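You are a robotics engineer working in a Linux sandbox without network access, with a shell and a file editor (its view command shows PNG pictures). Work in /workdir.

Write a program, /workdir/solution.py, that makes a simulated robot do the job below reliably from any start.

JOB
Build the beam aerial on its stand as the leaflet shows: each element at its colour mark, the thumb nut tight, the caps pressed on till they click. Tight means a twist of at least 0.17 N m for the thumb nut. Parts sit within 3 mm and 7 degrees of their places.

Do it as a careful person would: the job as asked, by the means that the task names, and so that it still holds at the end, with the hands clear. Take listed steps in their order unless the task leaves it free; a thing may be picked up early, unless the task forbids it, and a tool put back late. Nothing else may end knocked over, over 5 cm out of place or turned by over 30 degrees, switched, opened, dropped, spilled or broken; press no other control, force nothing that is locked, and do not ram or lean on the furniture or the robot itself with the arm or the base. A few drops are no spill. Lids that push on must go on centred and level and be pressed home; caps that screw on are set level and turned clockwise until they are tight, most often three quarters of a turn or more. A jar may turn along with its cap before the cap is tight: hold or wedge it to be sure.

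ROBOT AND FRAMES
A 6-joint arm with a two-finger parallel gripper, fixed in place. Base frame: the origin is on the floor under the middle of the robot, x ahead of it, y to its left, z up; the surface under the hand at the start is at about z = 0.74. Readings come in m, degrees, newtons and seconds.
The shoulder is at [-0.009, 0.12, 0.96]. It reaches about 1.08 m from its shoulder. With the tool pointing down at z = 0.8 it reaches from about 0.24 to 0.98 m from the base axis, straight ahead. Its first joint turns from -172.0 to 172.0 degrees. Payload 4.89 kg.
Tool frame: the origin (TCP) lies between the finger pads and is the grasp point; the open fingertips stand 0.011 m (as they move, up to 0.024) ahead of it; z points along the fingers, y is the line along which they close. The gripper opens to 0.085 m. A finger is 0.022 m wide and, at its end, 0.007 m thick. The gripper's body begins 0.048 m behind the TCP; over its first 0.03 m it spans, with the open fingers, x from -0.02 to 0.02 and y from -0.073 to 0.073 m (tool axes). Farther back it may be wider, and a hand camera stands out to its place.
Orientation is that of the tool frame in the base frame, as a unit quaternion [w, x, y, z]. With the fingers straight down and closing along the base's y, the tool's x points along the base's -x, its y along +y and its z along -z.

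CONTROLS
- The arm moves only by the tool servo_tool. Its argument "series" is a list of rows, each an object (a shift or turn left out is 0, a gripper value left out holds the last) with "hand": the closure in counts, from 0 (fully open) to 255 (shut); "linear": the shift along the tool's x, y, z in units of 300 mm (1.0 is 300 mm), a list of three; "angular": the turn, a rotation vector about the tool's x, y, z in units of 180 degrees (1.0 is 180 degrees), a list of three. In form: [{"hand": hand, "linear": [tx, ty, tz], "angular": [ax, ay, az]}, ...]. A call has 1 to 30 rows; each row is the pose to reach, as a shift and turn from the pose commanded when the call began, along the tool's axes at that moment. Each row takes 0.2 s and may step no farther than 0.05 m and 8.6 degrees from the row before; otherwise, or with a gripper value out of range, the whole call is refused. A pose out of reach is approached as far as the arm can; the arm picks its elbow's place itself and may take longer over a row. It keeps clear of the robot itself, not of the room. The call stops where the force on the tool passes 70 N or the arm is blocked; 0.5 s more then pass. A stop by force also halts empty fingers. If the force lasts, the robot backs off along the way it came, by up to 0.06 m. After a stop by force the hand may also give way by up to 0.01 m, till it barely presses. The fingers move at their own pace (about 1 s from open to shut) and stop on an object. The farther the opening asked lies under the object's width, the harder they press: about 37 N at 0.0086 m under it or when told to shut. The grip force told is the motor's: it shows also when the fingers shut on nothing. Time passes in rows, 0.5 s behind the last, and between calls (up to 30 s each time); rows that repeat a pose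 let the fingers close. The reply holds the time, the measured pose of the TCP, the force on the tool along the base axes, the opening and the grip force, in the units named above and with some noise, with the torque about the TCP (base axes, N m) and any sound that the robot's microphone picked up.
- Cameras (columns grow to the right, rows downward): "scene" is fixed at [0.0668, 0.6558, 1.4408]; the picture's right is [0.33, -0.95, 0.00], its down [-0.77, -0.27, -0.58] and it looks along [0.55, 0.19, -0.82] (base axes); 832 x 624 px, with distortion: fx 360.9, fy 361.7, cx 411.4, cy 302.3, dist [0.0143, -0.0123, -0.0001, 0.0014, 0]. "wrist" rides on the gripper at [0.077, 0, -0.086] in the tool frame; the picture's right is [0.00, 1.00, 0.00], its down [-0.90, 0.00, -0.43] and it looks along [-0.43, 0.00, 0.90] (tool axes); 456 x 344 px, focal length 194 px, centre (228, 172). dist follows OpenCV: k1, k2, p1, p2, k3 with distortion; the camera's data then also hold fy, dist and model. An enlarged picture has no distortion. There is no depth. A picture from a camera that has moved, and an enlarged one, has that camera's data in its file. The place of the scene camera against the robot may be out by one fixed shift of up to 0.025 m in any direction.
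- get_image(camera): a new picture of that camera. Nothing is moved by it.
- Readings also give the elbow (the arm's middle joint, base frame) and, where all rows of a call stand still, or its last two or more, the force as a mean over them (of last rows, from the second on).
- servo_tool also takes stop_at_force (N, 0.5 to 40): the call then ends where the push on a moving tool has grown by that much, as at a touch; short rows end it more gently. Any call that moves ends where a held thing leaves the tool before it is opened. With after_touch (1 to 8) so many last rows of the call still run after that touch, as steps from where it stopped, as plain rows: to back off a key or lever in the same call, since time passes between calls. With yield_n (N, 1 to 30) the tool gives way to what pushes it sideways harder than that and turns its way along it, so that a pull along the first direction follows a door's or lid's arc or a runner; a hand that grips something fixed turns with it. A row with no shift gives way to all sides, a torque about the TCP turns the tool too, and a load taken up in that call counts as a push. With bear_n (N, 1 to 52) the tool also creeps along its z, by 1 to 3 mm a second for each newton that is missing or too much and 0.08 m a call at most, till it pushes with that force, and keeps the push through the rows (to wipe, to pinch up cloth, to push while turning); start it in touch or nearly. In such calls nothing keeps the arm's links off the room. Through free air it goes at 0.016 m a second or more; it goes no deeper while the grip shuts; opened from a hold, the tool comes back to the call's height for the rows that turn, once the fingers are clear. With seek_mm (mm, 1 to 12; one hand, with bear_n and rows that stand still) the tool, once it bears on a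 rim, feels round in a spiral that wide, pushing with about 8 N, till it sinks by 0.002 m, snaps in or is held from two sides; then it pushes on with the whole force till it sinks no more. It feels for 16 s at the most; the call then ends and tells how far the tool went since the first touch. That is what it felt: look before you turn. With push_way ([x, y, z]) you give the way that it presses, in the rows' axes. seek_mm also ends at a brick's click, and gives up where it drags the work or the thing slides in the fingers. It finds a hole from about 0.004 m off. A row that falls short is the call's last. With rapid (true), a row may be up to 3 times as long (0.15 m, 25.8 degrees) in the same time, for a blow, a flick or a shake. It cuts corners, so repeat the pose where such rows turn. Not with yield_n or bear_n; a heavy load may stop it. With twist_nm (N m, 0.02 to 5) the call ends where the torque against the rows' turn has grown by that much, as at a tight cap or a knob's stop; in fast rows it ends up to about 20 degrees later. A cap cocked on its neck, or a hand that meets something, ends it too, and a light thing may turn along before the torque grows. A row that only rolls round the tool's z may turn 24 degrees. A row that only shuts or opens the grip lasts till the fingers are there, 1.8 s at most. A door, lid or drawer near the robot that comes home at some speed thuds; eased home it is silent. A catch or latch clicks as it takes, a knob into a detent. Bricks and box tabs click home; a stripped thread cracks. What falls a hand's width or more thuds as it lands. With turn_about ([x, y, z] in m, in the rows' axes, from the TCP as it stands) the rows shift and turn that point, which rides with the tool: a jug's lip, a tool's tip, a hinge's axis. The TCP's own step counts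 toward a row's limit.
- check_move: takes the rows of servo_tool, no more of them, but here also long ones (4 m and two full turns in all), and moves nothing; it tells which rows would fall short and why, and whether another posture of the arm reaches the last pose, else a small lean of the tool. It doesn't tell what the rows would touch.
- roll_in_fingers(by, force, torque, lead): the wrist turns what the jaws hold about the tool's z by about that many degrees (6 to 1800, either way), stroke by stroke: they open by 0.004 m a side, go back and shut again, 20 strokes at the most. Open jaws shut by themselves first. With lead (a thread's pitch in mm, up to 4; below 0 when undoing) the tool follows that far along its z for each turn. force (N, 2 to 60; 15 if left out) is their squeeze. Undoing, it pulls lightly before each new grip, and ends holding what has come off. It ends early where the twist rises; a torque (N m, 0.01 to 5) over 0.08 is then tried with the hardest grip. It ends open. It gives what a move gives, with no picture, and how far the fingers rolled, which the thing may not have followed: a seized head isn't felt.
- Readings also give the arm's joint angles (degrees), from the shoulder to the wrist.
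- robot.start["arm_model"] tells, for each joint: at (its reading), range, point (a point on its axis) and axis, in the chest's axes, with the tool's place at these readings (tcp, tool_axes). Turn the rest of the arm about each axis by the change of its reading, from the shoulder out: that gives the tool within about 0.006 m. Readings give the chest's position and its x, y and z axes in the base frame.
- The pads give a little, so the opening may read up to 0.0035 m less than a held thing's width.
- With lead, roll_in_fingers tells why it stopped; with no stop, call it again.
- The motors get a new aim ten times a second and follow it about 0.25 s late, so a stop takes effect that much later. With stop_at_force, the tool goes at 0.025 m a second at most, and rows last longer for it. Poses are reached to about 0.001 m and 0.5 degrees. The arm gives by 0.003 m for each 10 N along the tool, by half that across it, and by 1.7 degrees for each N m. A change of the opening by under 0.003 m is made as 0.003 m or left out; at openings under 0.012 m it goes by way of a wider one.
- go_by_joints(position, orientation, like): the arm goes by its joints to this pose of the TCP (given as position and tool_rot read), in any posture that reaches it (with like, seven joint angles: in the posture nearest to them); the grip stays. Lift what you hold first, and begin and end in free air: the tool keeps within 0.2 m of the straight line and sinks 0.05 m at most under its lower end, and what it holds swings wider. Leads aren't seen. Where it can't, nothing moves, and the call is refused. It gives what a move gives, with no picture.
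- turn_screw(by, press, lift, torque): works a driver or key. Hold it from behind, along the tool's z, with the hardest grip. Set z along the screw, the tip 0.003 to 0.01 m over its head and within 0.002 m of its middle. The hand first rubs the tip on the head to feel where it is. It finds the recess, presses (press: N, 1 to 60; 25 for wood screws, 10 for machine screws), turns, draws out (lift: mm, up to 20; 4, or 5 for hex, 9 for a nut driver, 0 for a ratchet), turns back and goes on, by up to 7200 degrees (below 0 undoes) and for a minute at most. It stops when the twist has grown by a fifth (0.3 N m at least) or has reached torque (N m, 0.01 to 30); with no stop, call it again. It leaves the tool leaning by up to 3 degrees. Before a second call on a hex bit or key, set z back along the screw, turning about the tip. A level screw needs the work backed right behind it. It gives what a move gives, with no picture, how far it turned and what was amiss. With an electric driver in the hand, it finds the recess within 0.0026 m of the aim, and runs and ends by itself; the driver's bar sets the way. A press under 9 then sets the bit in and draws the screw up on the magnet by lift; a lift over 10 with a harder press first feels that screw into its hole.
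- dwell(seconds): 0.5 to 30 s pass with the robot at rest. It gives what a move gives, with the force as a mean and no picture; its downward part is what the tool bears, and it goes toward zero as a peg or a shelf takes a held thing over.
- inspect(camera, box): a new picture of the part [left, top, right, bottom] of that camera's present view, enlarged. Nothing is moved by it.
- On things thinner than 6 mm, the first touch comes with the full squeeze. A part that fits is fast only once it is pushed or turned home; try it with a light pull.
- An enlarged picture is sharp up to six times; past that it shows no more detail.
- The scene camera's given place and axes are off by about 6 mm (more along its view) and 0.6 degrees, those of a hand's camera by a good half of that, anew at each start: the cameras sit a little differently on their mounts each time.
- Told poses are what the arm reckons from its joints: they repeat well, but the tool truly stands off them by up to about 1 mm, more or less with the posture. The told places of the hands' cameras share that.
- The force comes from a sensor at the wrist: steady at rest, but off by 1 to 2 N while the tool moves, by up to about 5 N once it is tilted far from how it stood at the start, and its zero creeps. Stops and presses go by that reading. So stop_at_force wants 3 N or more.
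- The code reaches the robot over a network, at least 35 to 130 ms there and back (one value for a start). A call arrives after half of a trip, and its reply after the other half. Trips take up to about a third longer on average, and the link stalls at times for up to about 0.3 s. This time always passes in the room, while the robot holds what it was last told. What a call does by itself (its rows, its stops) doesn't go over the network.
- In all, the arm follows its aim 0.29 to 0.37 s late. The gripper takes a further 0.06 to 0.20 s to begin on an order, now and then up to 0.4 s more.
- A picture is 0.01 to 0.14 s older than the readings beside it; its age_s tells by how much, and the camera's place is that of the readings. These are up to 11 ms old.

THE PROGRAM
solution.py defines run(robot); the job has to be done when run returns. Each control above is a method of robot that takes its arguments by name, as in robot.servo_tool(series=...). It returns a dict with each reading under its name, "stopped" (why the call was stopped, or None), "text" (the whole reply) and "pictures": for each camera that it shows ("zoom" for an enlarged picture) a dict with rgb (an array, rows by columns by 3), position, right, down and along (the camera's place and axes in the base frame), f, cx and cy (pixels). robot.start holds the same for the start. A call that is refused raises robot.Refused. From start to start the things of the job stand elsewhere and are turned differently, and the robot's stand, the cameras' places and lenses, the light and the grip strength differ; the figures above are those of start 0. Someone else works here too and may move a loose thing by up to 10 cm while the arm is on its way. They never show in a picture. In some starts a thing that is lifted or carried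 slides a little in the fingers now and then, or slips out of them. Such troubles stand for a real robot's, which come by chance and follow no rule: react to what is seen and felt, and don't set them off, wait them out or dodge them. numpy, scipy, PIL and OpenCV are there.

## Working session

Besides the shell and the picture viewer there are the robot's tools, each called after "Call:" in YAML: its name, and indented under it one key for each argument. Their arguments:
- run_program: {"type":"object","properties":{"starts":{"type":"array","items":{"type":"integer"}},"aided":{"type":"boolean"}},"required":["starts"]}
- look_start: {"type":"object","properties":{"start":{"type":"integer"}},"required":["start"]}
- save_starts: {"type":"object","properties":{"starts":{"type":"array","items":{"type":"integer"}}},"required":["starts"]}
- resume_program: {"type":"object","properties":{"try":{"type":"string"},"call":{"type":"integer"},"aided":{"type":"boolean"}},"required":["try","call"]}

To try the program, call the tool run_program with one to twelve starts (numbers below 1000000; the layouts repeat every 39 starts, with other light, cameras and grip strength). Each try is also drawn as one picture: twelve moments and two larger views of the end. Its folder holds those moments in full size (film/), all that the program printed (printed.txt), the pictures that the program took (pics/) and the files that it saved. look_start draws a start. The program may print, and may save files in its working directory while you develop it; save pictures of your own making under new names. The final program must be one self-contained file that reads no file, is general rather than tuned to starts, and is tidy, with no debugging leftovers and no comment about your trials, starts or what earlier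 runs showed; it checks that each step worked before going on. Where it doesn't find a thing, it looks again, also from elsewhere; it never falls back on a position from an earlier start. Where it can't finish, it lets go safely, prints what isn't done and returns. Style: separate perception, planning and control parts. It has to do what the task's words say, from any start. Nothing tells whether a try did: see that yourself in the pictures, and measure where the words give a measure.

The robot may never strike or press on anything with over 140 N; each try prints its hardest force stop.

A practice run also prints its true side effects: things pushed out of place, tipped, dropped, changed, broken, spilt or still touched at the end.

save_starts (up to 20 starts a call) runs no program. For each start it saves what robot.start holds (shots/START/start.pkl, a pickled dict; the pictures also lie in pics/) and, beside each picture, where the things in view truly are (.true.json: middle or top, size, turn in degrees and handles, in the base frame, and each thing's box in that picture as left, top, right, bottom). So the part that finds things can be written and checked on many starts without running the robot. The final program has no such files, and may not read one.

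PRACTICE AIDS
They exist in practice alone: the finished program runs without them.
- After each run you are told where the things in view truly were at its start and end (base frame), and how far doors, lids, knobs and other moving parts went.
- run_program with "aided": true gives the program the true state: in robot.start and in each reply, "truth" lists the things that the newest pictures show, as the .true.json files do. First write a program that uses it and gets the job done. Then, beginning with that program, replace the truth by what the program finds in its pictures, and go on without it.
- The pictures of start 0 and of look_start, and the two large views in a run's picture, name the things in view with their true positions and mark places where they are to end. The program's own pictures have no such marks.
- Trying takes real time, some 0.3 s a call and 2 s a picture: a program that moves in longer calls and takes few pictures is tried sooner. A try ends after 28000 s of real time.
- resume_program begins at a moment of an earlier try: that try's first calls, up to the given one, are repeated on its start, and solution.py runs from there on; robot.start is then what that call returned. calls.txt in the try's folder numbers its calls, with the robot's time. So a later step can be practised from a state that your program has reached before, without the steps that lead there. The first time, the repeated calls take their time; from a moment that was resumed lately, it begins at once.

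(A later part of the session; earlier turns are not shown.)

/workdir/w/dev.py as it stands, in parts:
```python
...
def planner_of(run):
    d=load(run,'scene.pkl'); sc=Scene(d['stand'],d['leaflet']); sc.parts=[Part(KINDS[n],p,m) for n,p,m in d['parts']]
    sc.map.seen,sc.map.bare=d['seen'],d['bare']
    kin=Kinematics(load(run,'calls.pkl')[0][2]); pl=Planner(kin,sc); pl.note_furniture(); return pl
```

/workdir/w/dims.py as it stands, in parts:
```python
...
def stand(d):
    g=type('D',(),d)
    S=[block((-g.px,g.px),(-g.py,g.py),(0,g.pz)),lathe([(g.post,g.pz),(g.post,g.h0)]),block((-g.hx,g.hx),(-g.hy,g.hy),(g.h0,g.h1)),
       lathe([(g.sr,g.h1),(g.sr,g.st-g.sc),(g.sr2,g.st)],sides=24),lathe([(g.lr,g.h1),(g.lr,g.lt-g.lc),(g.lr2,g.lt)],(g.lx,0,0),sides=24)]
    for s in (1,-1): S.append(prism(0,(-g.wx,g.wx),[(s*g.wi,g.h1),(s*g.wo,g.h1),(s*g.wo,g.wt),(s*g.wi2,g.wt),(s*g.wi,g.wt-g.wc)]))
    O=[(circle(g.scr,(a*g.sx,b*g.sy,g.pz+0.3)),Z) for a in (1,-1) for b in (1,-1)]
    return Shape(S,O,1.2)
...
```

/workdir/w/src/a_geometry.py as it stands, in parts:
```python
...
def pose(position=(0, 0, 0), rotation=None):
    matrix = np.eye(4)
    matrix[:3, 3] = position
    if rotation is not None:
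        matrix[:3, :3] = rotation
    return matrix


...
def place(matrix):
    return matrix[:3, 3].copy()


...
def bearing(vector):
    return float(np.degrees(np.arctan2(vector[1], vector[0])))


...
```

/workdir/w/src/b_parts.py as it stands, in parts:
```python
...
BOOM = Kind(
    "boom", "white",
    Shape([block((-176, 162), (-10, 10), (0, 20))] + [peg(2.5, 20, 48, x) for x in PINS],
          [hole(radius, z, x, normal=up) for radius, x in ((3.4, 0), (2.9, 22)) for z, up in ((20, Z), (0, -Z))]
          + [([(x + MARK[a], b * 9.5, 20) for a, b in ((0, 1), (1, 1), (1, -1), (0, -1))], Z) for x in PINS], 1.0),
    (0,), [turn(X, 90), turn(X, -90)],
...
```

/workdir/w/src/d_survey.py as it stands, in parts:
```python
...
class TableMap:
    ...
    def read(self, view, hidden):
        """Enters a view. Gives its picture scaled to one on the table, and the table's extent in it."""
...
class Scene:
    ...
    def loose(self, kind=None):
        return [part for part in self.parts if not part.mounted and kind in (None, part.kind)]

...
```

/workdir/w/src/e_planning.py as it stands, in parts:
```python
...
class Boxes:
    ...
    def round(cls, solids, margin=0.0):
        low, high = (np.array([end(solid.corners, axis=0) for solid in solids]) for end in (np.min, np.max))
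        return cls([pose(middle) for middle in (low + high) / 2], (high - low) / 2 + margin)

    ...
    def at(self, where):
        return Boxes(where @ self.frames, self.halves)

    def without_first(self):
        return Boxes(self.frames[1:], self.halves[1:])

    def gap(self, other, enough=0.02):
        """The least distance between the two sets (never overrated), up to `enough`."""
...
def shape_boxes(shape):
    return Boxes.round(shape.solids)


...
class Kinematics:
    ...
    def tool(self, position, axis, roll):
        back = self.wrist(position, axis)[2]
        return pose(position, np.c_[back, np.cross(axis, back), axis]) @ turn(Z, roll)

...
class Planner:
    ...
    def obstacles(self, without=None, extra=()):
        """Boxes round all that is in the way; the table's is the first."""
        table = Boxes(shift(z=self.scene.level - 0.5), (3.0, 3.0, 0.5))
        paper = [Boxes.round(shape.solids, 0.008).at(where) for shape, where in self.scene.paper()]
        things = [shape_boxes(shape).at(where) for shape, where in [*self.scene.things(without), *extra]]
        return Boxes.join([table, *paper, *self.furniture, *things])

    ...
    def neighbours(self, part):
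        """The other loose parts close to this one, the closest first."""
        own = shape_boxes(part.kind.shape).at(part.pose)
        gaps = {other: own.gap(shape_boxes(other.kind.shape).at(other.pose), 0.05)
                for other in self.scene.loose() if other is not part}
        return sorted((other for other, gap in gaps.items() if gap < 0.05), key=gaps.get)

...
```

```bash
cd /workdir; sed -n 231,460p w/src/g_*.py; cat w/exp_tumble.py; cat w/lg.sh w/tt.py w/ed.py
```

```text
        self.look_again(part, 0.012)

    def relocate(self, part):
        """Puts a part where it is easier to get at, turned toward upright. Tells whether that could be begun."""
        grasp = self.approach(part, lambda: self.planner.to_move(part, self.arm.aim, self.planner.obstacles(part)))
        if grasp:
            self.pick_up(part, grasp)
            self.put_down(grasp)
        return grasp is not None


class Builder(Handler):
    """Fills the aerial's seats in the leaflet's order."""

    def __init__(self, robot):
        super().__init__(robot)
        self.seats = [Seat(BOOM, 0, BOOM_SEAT), Seat(NUT, 0, BOOM_TOP), *(Seat(SADDLE, pin, SADDLE_SEAT) for pin in PINS),
                      *(Seat(kind, pin, ELEMENT_SEAT) for pin, kind in zip(PINS, ELEMENTS.values())),
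                      *(Seat(CAP, pin, CAP_SEAT) for pin in PINS)]

    def pose_of(self, seat):
        return self.scene.seat_pose(seat.pin, seat.height)

    # ---- one part ----

    def check_hold(self, planned):
        """Measures how the carried part sits between the pads; one that sits badly is a setback."""
        held, support = measure_carried(self.camera, self.scene, self.held, self.grasp.held)
        if support > CONFIRMED:
            self.grasp = replace(self.grasp, held=held)
        if support < CONFIRMED or not is_close(held, planned.held, 5.5 * MM, 6) or not self.arm.grips(planned.width):
            raise Setback("it has shifted in the fingers")

    def lower(self, seat, where, seek):
        """Lowers the held part on to its seat, which shows at `where`. Tells whether it went on."""
        tool = where @ inverse(self.grasp.held)
        drop = self.planner.drop_for(seat.goal @ inverse(self.grasp.held), self.grasp, self.planner.obstacles(self.held))
        if drop is None:
            raise Setback("the fingers have no room at the seat")
        highest = tool[2, 3] + drop + HOME + (STUD_TOP - BOOM_TOP) * MM * (seat.kind is NUT)
        bottom = shift(z=drop if drop > MM else -2 * MM) @ tool
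        self.arm.feel(bottom, TOUCH)
        if seek and self.arm.tool[2, 3] > highest:
            self.arm.seek()
            self.arm.feel(shift(z=bottom[2, 3] - self.arm.aim[2, 3]) @ self.arm.aim, TOUCH)
        trace("down", seat, drop / MM, (place(self.arm.tool) - place(tool)) / MM, self.arm.force)
        return self.arm.tool[2, 3] < highest

    def mount(self, seat):
        """Carries the held part over its seat, lines it up by sight and puts it on."""
        part = self.held
        placing = self.planner.on_seat(part.kind, self.grasp, self.pose_of(seat), self.planner.obstacles(part))
        if placing is None:
            raise Setback("the hand has no room at the seat")
        seat.goal, seat.clicks = placing.pose, self.arm.clicks
        entry = (PIN_TOP if seat.pin else STUD_TOP) + 4 - seat.height
        hover = shift(z=(PIN_TOP + 13 - seat.height) * MM) @ seat.goal @ inverse(self.grasp.held)
        self.go(hover)
        for attempt in range(3):
            self.check_hold(seat.grasp)
            where = measure_seat(self.camera, self.scene, seat.goal, [(part.kind.shape, self.arm.tool @ self.grasp.held)])
            self.arm.travel([shift(z=entry * MM) @ where @ inverse(self.grasp.held)])
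            self.arm.trim(0.45 * MM)
            if self.lower(seat, where, seek=attempt > 0):
                return self.send_home(seat, where)
            self.arm.slide((hover[2, 3] - self.arm.aim[2, 3]) * Z)
        raise Setback("it doesn't go on")

    def send_home(self, seat, where):
        """Fastens the held part that is on its pin, lets go of it and looks at how it sits."""
        seat.part, self.held.mounted = self.held, True
        try:
            if seat.kind is NUT:
                seat.tight = self.tighten(where @ inverse(seat.grasp.held))
            elif seat.kind is CAP:
                force, seat.presses = PRESSES[seat.presses], seat.presses + 1
                self.arm.feel(shift(z=-(4 + 0.3 * force) * MM) @ where @ inverse(self.grasp.held), force)
        finally:
            self.let_go(seat.goal)
        self.inspect(seat, where)

    def tighten(self, tool):
        """Runs the nut down its thread; `tool` is the hand's pose at the end. Tells whether it came tight."""
        for twist in TWISTS:
            height = self.arm.tool[2, 3] - tool[2, 3]
            rolled = self.arm.roll(by=1800, force=25, torque=twist, lead=PITCH)
            trace("rolled", rolled, (place(self.arm.tool) - place(tool)) / MM, self.arm.stopped)
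            if self.arm.stopped:
                return "rose to the torque" in self.arm.stopped
            height = max(1.5 * MM, height - rolled / 360 * PITCH * MM)
            self.arm.travel([pose(place(tool) + height * Z, self.arm.aim[:3, :3])])
        return False

    def inspect(self, seat, where):
        """Looks from near by whether the part on a pin is there and home. Gives its pose."""
        part = seat.part
        found, support = measure_on_pin(self.camera, self.scene, part, where)
        if support < CONFIRMED:
            seat.part = None
            self.strike(part, place(where))
            raise Setback("it isn't on its pin")
        sits = found[2, 3] - where[2, 3] < HOME
        fast = {NUT: seat.tight, CAP: self.arm.clicks > seat.clicks}.get(seat.kind, True)
        part.pose, seat.done = seat.goal if sits else found, sits and fast
        return where if sits else found

    def finish(self, seat):
        """Takes hold again of a part that is on its pin but not home: to fasten it, or to put it on anew."""
        part, hand = seat.part, inverse(seat.grasp.held)
        self.arm.set_jaws(seat.grasp.opening)
        self.go(part.pose @ hand @ shift(z=-STAND_OFF))
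        where = measure_seat(self.camera, self.scene, seat.goal)
        found = self.inspect(seat, where)
        if seat.done:
            return
        if seat.presses == len(PRESSES):
            raise GiveUp(f"the {seat} doesn't click")
        self.close_on(part, replace(seat.grasp, tool=found @ hand))
        if seat.kind is CAP or (seat.kind is NUT and not seat.tight):
            return self.send_home(seat, where)
        if seat.kind is NUT:
            self.unscrew()
        seat.part, seat.tight, part.mounted = None, False, False
        self.arm.slide(STAND_OFF * Z)
        self.mount(seat)

    def unscrew(self):
        """Takes off a nut that has bound before it was down."""
        for _ in range(4):
            self.arm.roll(by=-1800, force=25, lead=-PITCH)
            if "come off" in self.arm.stopped:
                return
        self.let_go(self.held.pose)
        raise GiveUp("the thumb nut is stuck")

    def fetch(self, seat):
        """Mounts the handiest loose part, or takes a step toward making one handy."""
        def choose(part):
            return (self.planner.to_mount(part, self.pose_of(seat), self.arm.aim)
                    or self.planner.to_move(part, self.arm.aim, self.planner.obstacles(part)))

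        parts = sorted(self.scene.loose(seat.kind), key=lambda part: (part.pose[2, 2] < 0.99, flat_distance(part.middle, place(self.scene.stand))))
        for part in parts:
            if grasp := self.approach(part, functools.partial(choose, part)):
                self.pick_up(part, grasp)
                seat.grasp = grasp
                return self.mount(seat) if grasp.mounts else self.put_down(grasp)
        if not any(self.relocate(other) for part in parts for other in self.planner.neighbours(part)):
            raise GiveUp(f"the {seat.kind.name} lies where the hand can't get at it")

    # ---- the whole ----

    def advance(self, seat):
        """Takes the next step that this seat needs."""
        if self.held and self.arm.opening < 2 * MM:
            self.strike(self.held, place(self.arm.tool))
            self.held = None
        self.get_clear()
        if self.held:
            self.put_down(self.grasp)
        elif self.lost_at:
            self.look_round()
        elif seat.part:
            self.finish(seat)
        elif not self.scene.loose(seat.kind):
            self.survey(STATIONS + MORE_STATIONS, seat.kind)
            if not self.scene.loose(seat.kind):
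                raise GiveUp(f"the {seat.kind.name} isn't to be found")
        elif not any(self.relocate(part) for part in self.planner.hemmed_in(seat.kind, self.pose_of(seat))):
            self.fetch(seat)

    def fill(self, seat):
        for _ in range(MOST_STEPS):
            if seat.done:
                return
            try:
                self.advance(seat)
            except Setback as setback:
                print(f"{seat}: {setback}; trying again")
                trace("SETBACK", seat, setback)
        if not seat.done:
            raise GiveUp(f"the {seat} took too many tries")

    def study_boom(self):
        """Measures the boom as it is clamped, and gives each element the pin with its colour mark."""
        boom = self.scene.boom()
        self.look_at(boom.middle, 0.26)
        sight = Sight(self.camera.close_up(BOOM.shape, boom.pose, 0.01), BOOM.shape, self.scene.near(boom.middle, 0.1, boom))
        where, support = locate(sight, boom.pose, 2 * MM, 1.5, 0.3 * MM)
        trace("boom", (place(where) - place(boom.pose)) / MM, np.degrees(rotation_vector(inverse(boom.pose) @ where))[2], support, view=sight.view, items=[(BOOM.shape, where, sight.screens)])
        if support > BORNE_OUT:
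            boom.pose = pose(place(boom.pose), where[:3, :3])
        for seat, colour in zip((seat for seat in self.seats if seat.height == ELEMENT_SEAT), read_marks(sight.view, where) or ()):
            seat.kind = ELEMENTS[colour]

    def build(self):
        for seat in self.seats:
            self.fill(seat)
            if seat.kind is NUT:
                self.study_boom()

    def withdraw(self):
        """Puts down what is still held, and takes the hand up and away."""
        for _ in range(3 if self.planner else 0):
            with contextlib.suppress(Setback):
                self.get_clear()
                if self.held and self.arm.opening > 2 * MM:
                    self.put_down(self.grasp)
                self.held = None
                return self.go(self.station(self.azimuth, OVERVIEW, self.scene.level))


def run(robot):
    builder = Builder(robot)
    try:
        builder.prepare()
        builder.build()
    except (GiveUp, Setback) as reason:
        print(f"Stopping: {reason}.")
        trace("GIVE UP", reason)
    builder.withdraw()
    undone = [str(seat) for seat in builder.seats if not seat.done]
    print("Not done: " + ", ".join(undone) if undone else "The aerial is built.")
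def _run(robot):
    job = Builder(robot); job.prepare(); arm, kin = job.arm, job.kinematics
    rng = np.random.default_rng(int(abs(robot.start["position"][0]) * 1e4))
    chosen = [min(job.scene.loose(k), key=lambda p: flat_distance(p.middle, kin.base)) for k in (CAP, NUT, SADDLE, ELEMENTS["purple"], BOOM)]
    chosen += [sorted(job.scene.loose(k), key=lambda p: flat_distance(p.middle, kin.base))[1] for k in (CAP, SADDLE)]
    for part in chosen:
        try:
            # leave it in a tumbled attitude, by the program's own means
            att = part.kind.tumbles[rng.integers(min(2, len(part.kind.tumbles)))] if part.kind is not CAP and part.kind is not NUT else part.kind.tumbles[0]
            for goal in [att] + ([part.kind.tumbles[-1]] if not part.kind.is_long and rng.random() < 0.6 else []):
                keep = best_attitude
                def wanted(kind, held, width, goal=goal):
                    k = replace(kind, tumbles=[]); k.__class__ = type("K", (Kind,), {"attitudes": [goal]})
                    return keep(k, held, width)
                globals()["best_attitude"] = wanted
                try:
                    g = job.approach(part, lambda: job.planner.to_move(part, arm.aim, job.planner.obstacles(part)))
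                    if not g: trace("no tumble grasp"); break
                    job.pick_up(part, g); a = wanted(part.kind, g.held, g.width)
                    job.planner.to_move, tm = (lambda *a: Grasp(0, 0, 0, 0, rights=True)), job.planner.to_move
                    try: job.put_down(g)
                    finally: del job.planner.to_move
                finally: globals()["best_attitude"] = keep
                trace("TUMBLED", part.kind.name, [(t["centre"], t["tilt"]) for t in _calls[-1][2]["truth"] if flat_distance(t["centre"], part.middle) < 0.03])
        except Setback as s:
            trace("SETBACK", s); job.held = None; arm.set_jaws(60); arm.slide(0.05 * Z)
    job.scene.parts = []; job.lost_at = None; job.survey(STATIONS); trace("scene2", scene=job.scene, planner=job.planner, mounting=job.camera.mounting)
    try: job.build()
    except (GiveUp, Setback) as reason: trace("GIVE UP", reason); print(reason)
    job.withdraw(); print([str(seat) for seat in job.seats if not seat.done])
#!/bin/sh
# compact log: lg.sh RUN [pattern]
grep -v '^   #' /workdir/runs/$1/log.txt | sed 's/  */ /g; s/\([0-9]\.[0-9][0-9]\)[0-9]*/\1/g' | grep -E "${2:-.}" | cut -c1-170
import sys,cv2,numpy as np
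run=sys.argv[1]; ids=[]
for a in sys.argv[3:]:
    ids+= list(range(int(a.split('-')[0]),int(a.split('-')[-1])+1))
ims=[cv2.imread(f'/workdir/runs/{run}/t{i:03d}.jpg') for i in ids]; ims=[i for i in ims if i is not None]; n=int(sys.argv[2])
while len(ims)%n: ims.append(np.zeros_like(ims[0]))
im=np.vstack([np.hstack(ims[i:i+n]) for i in range(0,len(ims),n)])
if im.shape[1]>2100: im=cv2.resize(im,None,fx=2100/im.shape[1],fy=2100/im.shape[1],interpolation=cv2.INTER_AREA)
cv2.imwrite('/workdir/w/v.png',im)
def sub(name,old,new,count=1):
    p=f'/workdir/w/src/{name}.py'; s=open(p).read()
    assert old in s,(name,old[:60])
    assert count!=1 or s.count(old)==1,(name,'many',old[:60])
    open(p,'w').write(s.replace(old,new))
def span(name,start,end,new):
    p=f'/workdir/w/src/{name}.py'; s=open(p).read()
    assert s.count(start)==1,(name,s.count(start),start)
    i=s.index(start); j=s.index(end,i+1) if end else len(s)
    open(p,'w').write(s[:i]+new+s[j:])
def add(name,new):
    open(f'/workdir/w/src/{name}.py','a').write(new)
```

```bash
cd /workdir; sh w/lg.sh 017_start6 | tail -40; ls runs/017_start6 | head -30; cat w/t21.py; ls shots | head -50; ls shots/0
```

```text
TUMBLED cap []
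no tumble grasp
grasp saddle 31 30.56 False False [ 0.40 0.40 -0.81] -29.17
look saddle [-0.80 0.60 0.05 ] 1 0.94 <t038>
gripped saddle [-0.17 -0.26 0.02] 0.00 0.86 <t039>
put down saddle [0.71 0.31 0.75] 0.00 0.00 [ 0.40 -0.70 -0.57]
look saddle [ 1.05 -1.34 0.02] 0 0.39 <t040>
TUMBLED saddle []
grasp saddle 31 50.25 False False [-0.29 0.49 -0.81] -121.20
look saddle [-1.24 2.55 0.15] 0 0.82 <t041>
gripped saddle [-0.05 0.47 -0.04] 0.00 0.75 <t042>
put down saddle [0.71 0.31 0.75] -1.00 0.00 [ 0.14 -0.80 -0.57]
look saddle [-0.38 0.30 0.06] -1 0.84 <t043>
TUMBLED saddle []
recognise boom [0.45 0.54 0.73] 1 0.93 <t044>
recognise red element [0.38 0.85 0.73] 1 0.94 <t045>
recognise gold element [0.22 0.94 0.73] 1 0.96 <t046>
recognise green element [0.50 0.78 0.73] 1 0.81 <t047>
recognise blue element [0.30 0.89 0.73] 1 0.89 <t048>
recognise purple element [0.38 0.78 0.73] 1 0.90 <t049>
recognise thumb nut [0.75 0.24 0.75] 0 0.82 <t050>
recognise saddle [0.82 0.28 0.73] 1 0.89 <t051>
recognise saddle [0.80 0.19 0.75] -1 0.86 <t052>
recognise saddle [0.71 0.31 0.75] -1 0.84 <t053>
recognise saddle [0.68 0.66 0.73] 1 0.85 <t054>
recognise saddle [0.60 0.67 0.73] 1 0.84 <t055>
recognise cap [0.45 0.54 0.73] 1 1.00 <t056>
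recognise cap [0.74 0.40 0.74 ] 0 0.40 <t057>
recognise cap [0.84 0.43 0.73] 1 0.81 <t058>
recognise cap [0.79 0.50 0.73] 1 0.87 <t059>
recognise cap [0.65 0.37 0.74 ] 0 0.77 <t060>
recognise cap [0.46 1.12 0.74 ] 0 0.33 <t061>
recognise cap [0.48 0.40 0.73] 1 1.00 <t062>
recognise cap [0.35 1.14 0.74 ] 0 0.30 <t063>
recognise cap [0.43 0.64 0.73] 1 1.00 <t064>
recognise cap [0.85 0.49 0.73] 1 0.81 <t065>
recognise cap [0.74 0.41 0.74 ] 0 0.62 <t066>
scene2 missing [] n=17
GIVE UP the boom lies where the hand can't get at it
real 228s cpu 92s calls 209
calls.pkl
calls.txt
film
film.png
log.txt
pics
printed.txt
scene.pkl
scene2.pkl
solution.py
t001.jpg
t002.jpg
t003.jpg
t004.jpg
t005.jpg
t006.jpg
t007.jpg
t008.jpg
t009.jpg
t010.jpg
t011.jpg
t012.jpg
t013.jpg
t014.jpg
t015.jpg
t016.jpg
t017.jpg
t018.jpg
t019.jpg
t020.jpg
exec(open('/workdir/w/dev.py').read())
pl=planner_of('015_start39'); sc=pl.scene; hand=pl.kinematics.tool(np.array([.4,.4,1.0]),-Z,0)
for kind in (CAP,NUT,SADDLE,ELEMENTS['red'],BOOM):
  for att in kind.tumbles:
    for yaw in (0,90,180,270):
        part=sc.loose(kind)[0]; old=part.pose; t=time.time()
        part.pose=resting(kind,att,(0.56,0.2) if not kind.is_long else part.middle,yaw if not kind.is_long else bearing(old[:3,0])+2*yaw,sc.level)
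        steps=[]
        for _ in range(5):
            if part.pose[2,2]>0.99: break
            g=pl.to_move(part,hand,pl.obstacles(part))
            p=g and pl.on_table(part,g)
            if not p: steps.append('FAIL' if g else 'NOGRASP'); break
            off=g.tool@shift(z=-STAND_OFF); goal=shift(z=p.drop+0.02)@p.pose@inverse(g.held)
            a=pl.path(hand,off,g.opening,pl.obstacles()); b=pl.path(off,goal,g.width,pl.obstacles(part),shape_boxes(kind.shape).at(g.held))
            steps.append(f'{round(p.pose[2,2])}(lean {np.degrees(np.arcsin(g.tool[2,0])):.0f} drop {p.drop/MM:.1f} moved {flat_distance(place(p.pose),place(part.pose)):.2f} path {a and len(a)} {b and len(b)})'); part.pose=p.pose
        print(kind.name,round(att[2,2]),yaw,*steps,f'{time.time()-t:.1f}s')
        part.pose=old
0
1
10
11
12
13
14
15
16
17
18
19
2
20
21
22
23
24
25
26
27
28
29
3
30
31
32
33
34
35
36
37
38
39
4
5
6
7
8
9
pics
start.pkl
```

```bash
cd /workdir; cat > w/t22.py <<'E'
exec(open('/workdir/w/dev.py').read())
pl=planner_of('017_start6'); sc=pl.scene; kin=pl.kinematics; hand=kin.tool(np.array([.4,.4,1.0]),-Z,0)
print('stand',place(sc.stand),bearing(sc.stand[:3,0]))
for p in sc.parts: print(p.kind.name,place(p.pose),round(bearing(p.pose[:3,0])))
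print([ (place(b.frames[0]),b.halves) for b in pl.furniture])
b=sc.loose(BOOM)[0]; ob=pl.obstacles(b)
print('gap',shape_boxes(BOOM.shape).at(b.pose).gap(ob.without_first()))
print([(o.kind.name,place(o.pose)) for o in pl.neighbours(b)])
E
python w/t22.py; python w/tt.py 017_start6 3 1 44 56 62 64 57; sh w/lg.sh 017_start6 | head -24; cat runs/017_start6/printed.txt
```

```text
stand [0.562  0.5896 0.7396] -44.99931753846735
boom [0.4522 0.5422 0.7396] -77
red element [0.3866 0.8555 0.7396] -49
gold element [0.2214 0.9431 0.7396] -68
green element [0.5005 0.7807 0.7396] -8
blue element [0.3091 0.8985 0.7396] -41
purple element [0.3872 0.7827 0.7396] -47
thumb nut [0.7427 0.4565 0.7396] 0
saddle [0.8295 0.2824 0.7396] 1
saddle [0.7085 0.3407 0.7396] 45
saddle [0.6858 0.6633 0.7396] -81
saddle [0.607  0.6759 0.7396] -85
saddle [0.5827 0.3563 0.7396] 62
cap [0.7811 0.4174 0.7396] 0
cap [0.7959 0.5017 0.7396] 0
cap [0.8416 0.4365 0.7396] 0
cap [0.6888 0.4971 0.7396] 0
cap [0.8559 0.4944 0.7396] 0
[(array([0.951 , 0.9761, 0.7396]), array([[0.1, 2. , 2. ]])), (array([0.4395, 1.1421, 0.7396]), array([[0.1281, 0.1069, 0.14  ]])), (array([0.422 , 0.6771, 0.7396]), array([[0.0451, 0.0451, 0.14  ]]))]
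gap -0.07082031983227922
[]
leaflet <t001>
calibrated 9 [0.56 0.58 0.73] -44.99 0.82 [ 0.00 0.00 -0.00] [-0.00 -0.00 0.00 ] 0.99
leaflet <t002>
recognise boom [0.45 0.54 0.73] 1 0.93 <t003>
recognise red element [0.38 0.85 0.73] 1 0.94 <t004>
recognise gold element [0.22 0.94 0.73] 1 0.95 <t005>
recognise green element [0.50 0.78 0.73] 1 0.80 <t006>
recognise blue element [0.30 0.89 0.73] 1 0.88 <t007>
recognise purple element [0.38 0.78 0.73] 1 0.91 <t008>
recognise thumb nut [0.74 0.45 0.73] 1 1.00 <t009>
recognise saddle [0.82 0.28 0.73] 1 0.90 <t010>
recognise saddle [0.70 0.34 0.73] 1 0.83 <t011>
recognise saddle [0.68 0.66 0.73] 1 0.82 <t012>
recognise saddle [0.60 0.67 0.73] 1 0.84 <t013>
recognise saddle [0.58 0.35 0.73] 1 0.84 <t014>
recognise cap [0.78 0.41 0.73] 1 0.84 <t015>
recognise cap [0.79 0.50 0.73] 1 0.78 <t016>
recognise cap [0.84 0.43 0.73] 1 0.84 <t017>
recognise cap [0.68 0.49 0.73] 1 0.73 <t018>
recognise cap [0.47 1.09 0.74 ] 0 0.34 <t019>
recognise cap [0.48 0.41 0.73] 1 1.00 <t020>
recognise cap [0.58 0.36 0.74 ] 0 0.59 <t021>
recognise cap [0.85 0.49 0.73] 1 0.84 <t022>
scene missing [] n=17
the boom lies where the hand can't get at it
['boom', 'thumb nut', 'saddle on pin 1', 'saddle on pin 2', 'saddle on pin 3', 'saddle on pin 4', 'saddle on pin 5', 'red element on pin 1', 'gold element on pin 2', 'green element on pin 3', 'blue element on pin 4', 'purple element on pin 5', 'cap on pin 1', 'cap on pin 2', 'cap on pin 3', 'cap on pin 4', 'cap on pin 5']
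```

View /workdir/w/v.png

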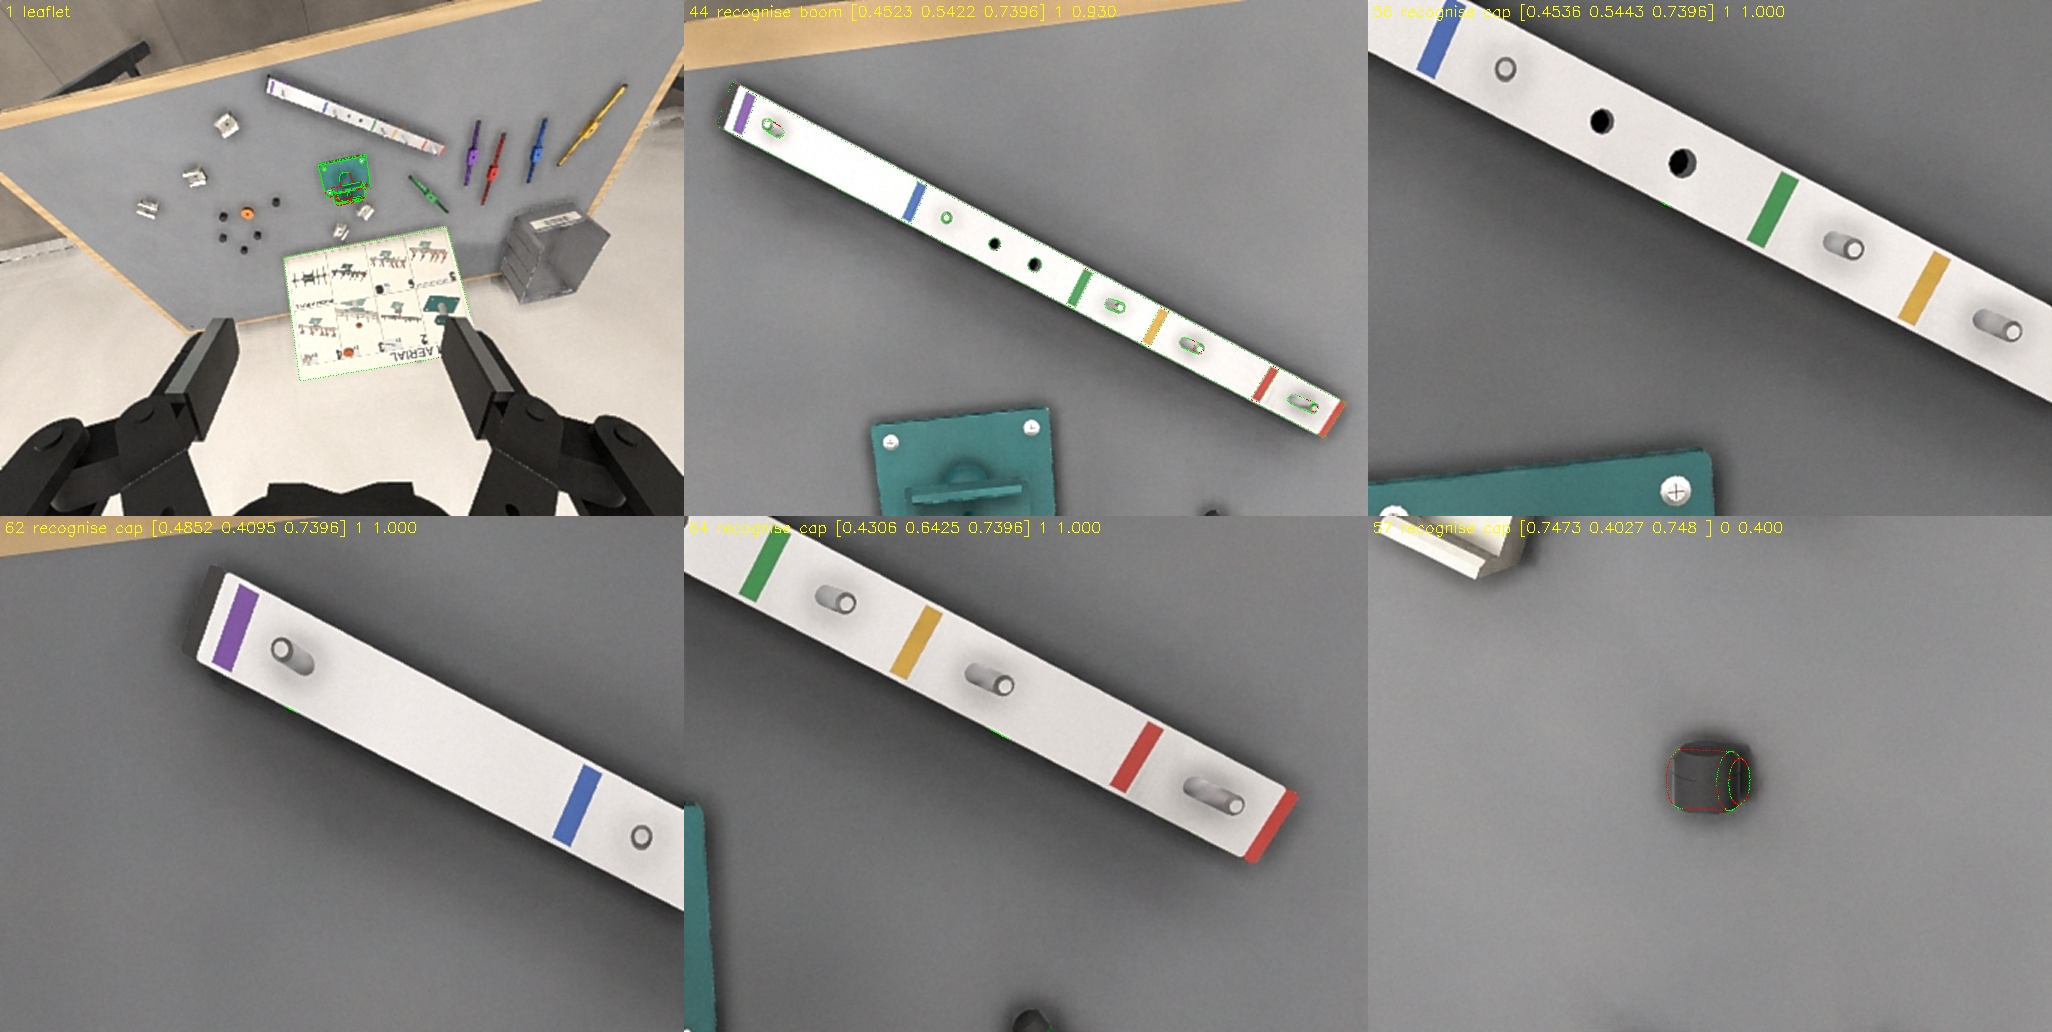

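```bash
cd /workdir; sh w/lg.sh 017_start4 | sed -n 20,75p; python w/tt.py 017_start4 3 30 33 36 51; cp w/v.png w/v2.png; python w/tt.py 017_start6 3 40 57 60 66 21 50
```

```text
recognise cap [0.64 0.44 0.74] 1 0.74 <t019>
recognise cap [0.75 0.50 0.74] 1 0.76 <t020>
recognise cap [0.69 0.43 0.74] 1 0.82 <t021>
recognise cap [0.61 0.37 0.74] 1 0.78 <t022>
recognise saddle [0.75 0.13 0.74] 1 0.75 <t023>
recognise boom [0.22 0.49 0.74] 1 0.69 <t024>
scene missing [] n=17
grasp cap 17 33.22 False False [-0.81 -0. -0.57] 3.64
look cap [ 0.25 -0.59 0.02] 1 0.81 <t025>
gripped cap [0.15 0.69 0.21] 0.00 0.66 <t026>
put down cap [0.60 0.22 0.74] 0.00 0.00 [ 0.49 0.28 -0.81]
look cap [-2.82 1.95 -0.02] 0 0.84 <t027>
TUMBLED cap []
grasp cap 17 52.31 False False [-0.59 -0.37 -0.70] -12.56
look cap [0.54 0.58 0.00] 0 0.82 <t028>
gripped cap [ 0.24 -0.04 0.22] 0.00 0.47 <t029>
put down cap [0.60 0.21 0.75] -1.00 0.00 [ 0.61 0.35 -0.70]
look cap [ 0.05 -0.19 -0.00] 1 0.34 <t030>
SETBACK the cap isn't where it was
grasp thumb nut 24 31.02 False False [ 0.55 0.14 -0.81] 2.60
look thumb nut [-1.03 -0.43 -0.01] 1 0.64 <t031>
gripped thumb nut [-0.82 -0.17 0.58] -0.00 0.55 <t032>
put down thumb nut [0.59 0.22 0.75] 0.00 0.00 [-0.52 0.62 -0.57]
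look thumb nut [-7.44 9.84 0.00] 0 0.28 <t033>
SETBACK the thumb nut isn't where it was
grasp saddle 31 30.55 False False [ 0.56 0.07 -0.81] -3.04
look saddle [-1.35 -0.53 -0.04] 1 0.86 <t034>
gripped saddle [-0.31 -0.47 0.37] 0.11 0.79 <t035>
put down saddle [0.56 0.21 0.75] 0.00 0.00 [-0.81 0. -0.57]
look saddle [-2.53 -0.20 0.01] 0 0.30 <t036>
SETBACK the saddle isn't where it was
grasp purple element 30 32.64 False False [-0.42 0.38 -0.81] -81.76
look purple element [ 1.15 0.69 -0.01] 1 0.84 <t037>
gripped purple element [-0.01 -0.20 0.07] -0.27 0.85 <t038>
put down purple element [0.05 0.76 0.74] 0.00 0.00 [-0.62 0.52 -0.57]
look purple element [ 0.33 -0.05 -0.00] 0 0.67 <t039>
TUMBLED purple element [([0.06, 0.76, 0.74], 90)]
grasp boom 5 31.03 False False [ 0.46 0.33 -0.81] 19.11
look boom [-0.93 -0.23 -0.04] 1 0.82 <t040>
gripped boom [0.22 0.14 0.04] 0.07 0.80 <t041>
put down boom [0.71 0.24 0.75] 0.00 0.00 [-0.28 0.76 -0.57]
look boom [-0.56 0.01 0.02] 0 0.79 <t042>
TUMBLED boom [([0.72, 0.22, 0.75], 90)]
grasp cap 17 32.44 False False [-0.21 0.79 -0.57] 69.23
look cap [ 0.35 -0.65 0.02] 1 0.76 <t043>
gripped cap [-0.18 0.36 -0.30] -0.00 0.77 <t044>
put down cap [0.60 0.37 0.74] 0.00 0.00 [ 0.49 0.28 -0.81]
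look cap [-1.34 -0.75 -0.02] 0 0.80 <t045>
TUMBLED cap [([0.6, 0.37, 0.74], 90)]
grasp cap 17 52.31 False False [-0.60 -0.35 -0.70] -4.40
look cap [1.00 0.34 0.00] 0 0.79 <t046>
gripped cap [-0.15 -0.19 -0.17] 0.00 0.70 <t047>
put down cap [0.60 0.36 0.75] -1.00 0.00 [ 0.69 0.12 -0.70]
look cap [-1.45 -0.35 -0.05 ] -1 0.70 <t048>
TUMBLED cap [([0.6, 0.37, 0.74], 180)]
grasp saddle 31 30.95 False False [ 0.31 -0.48 -0.81] 94.52
```

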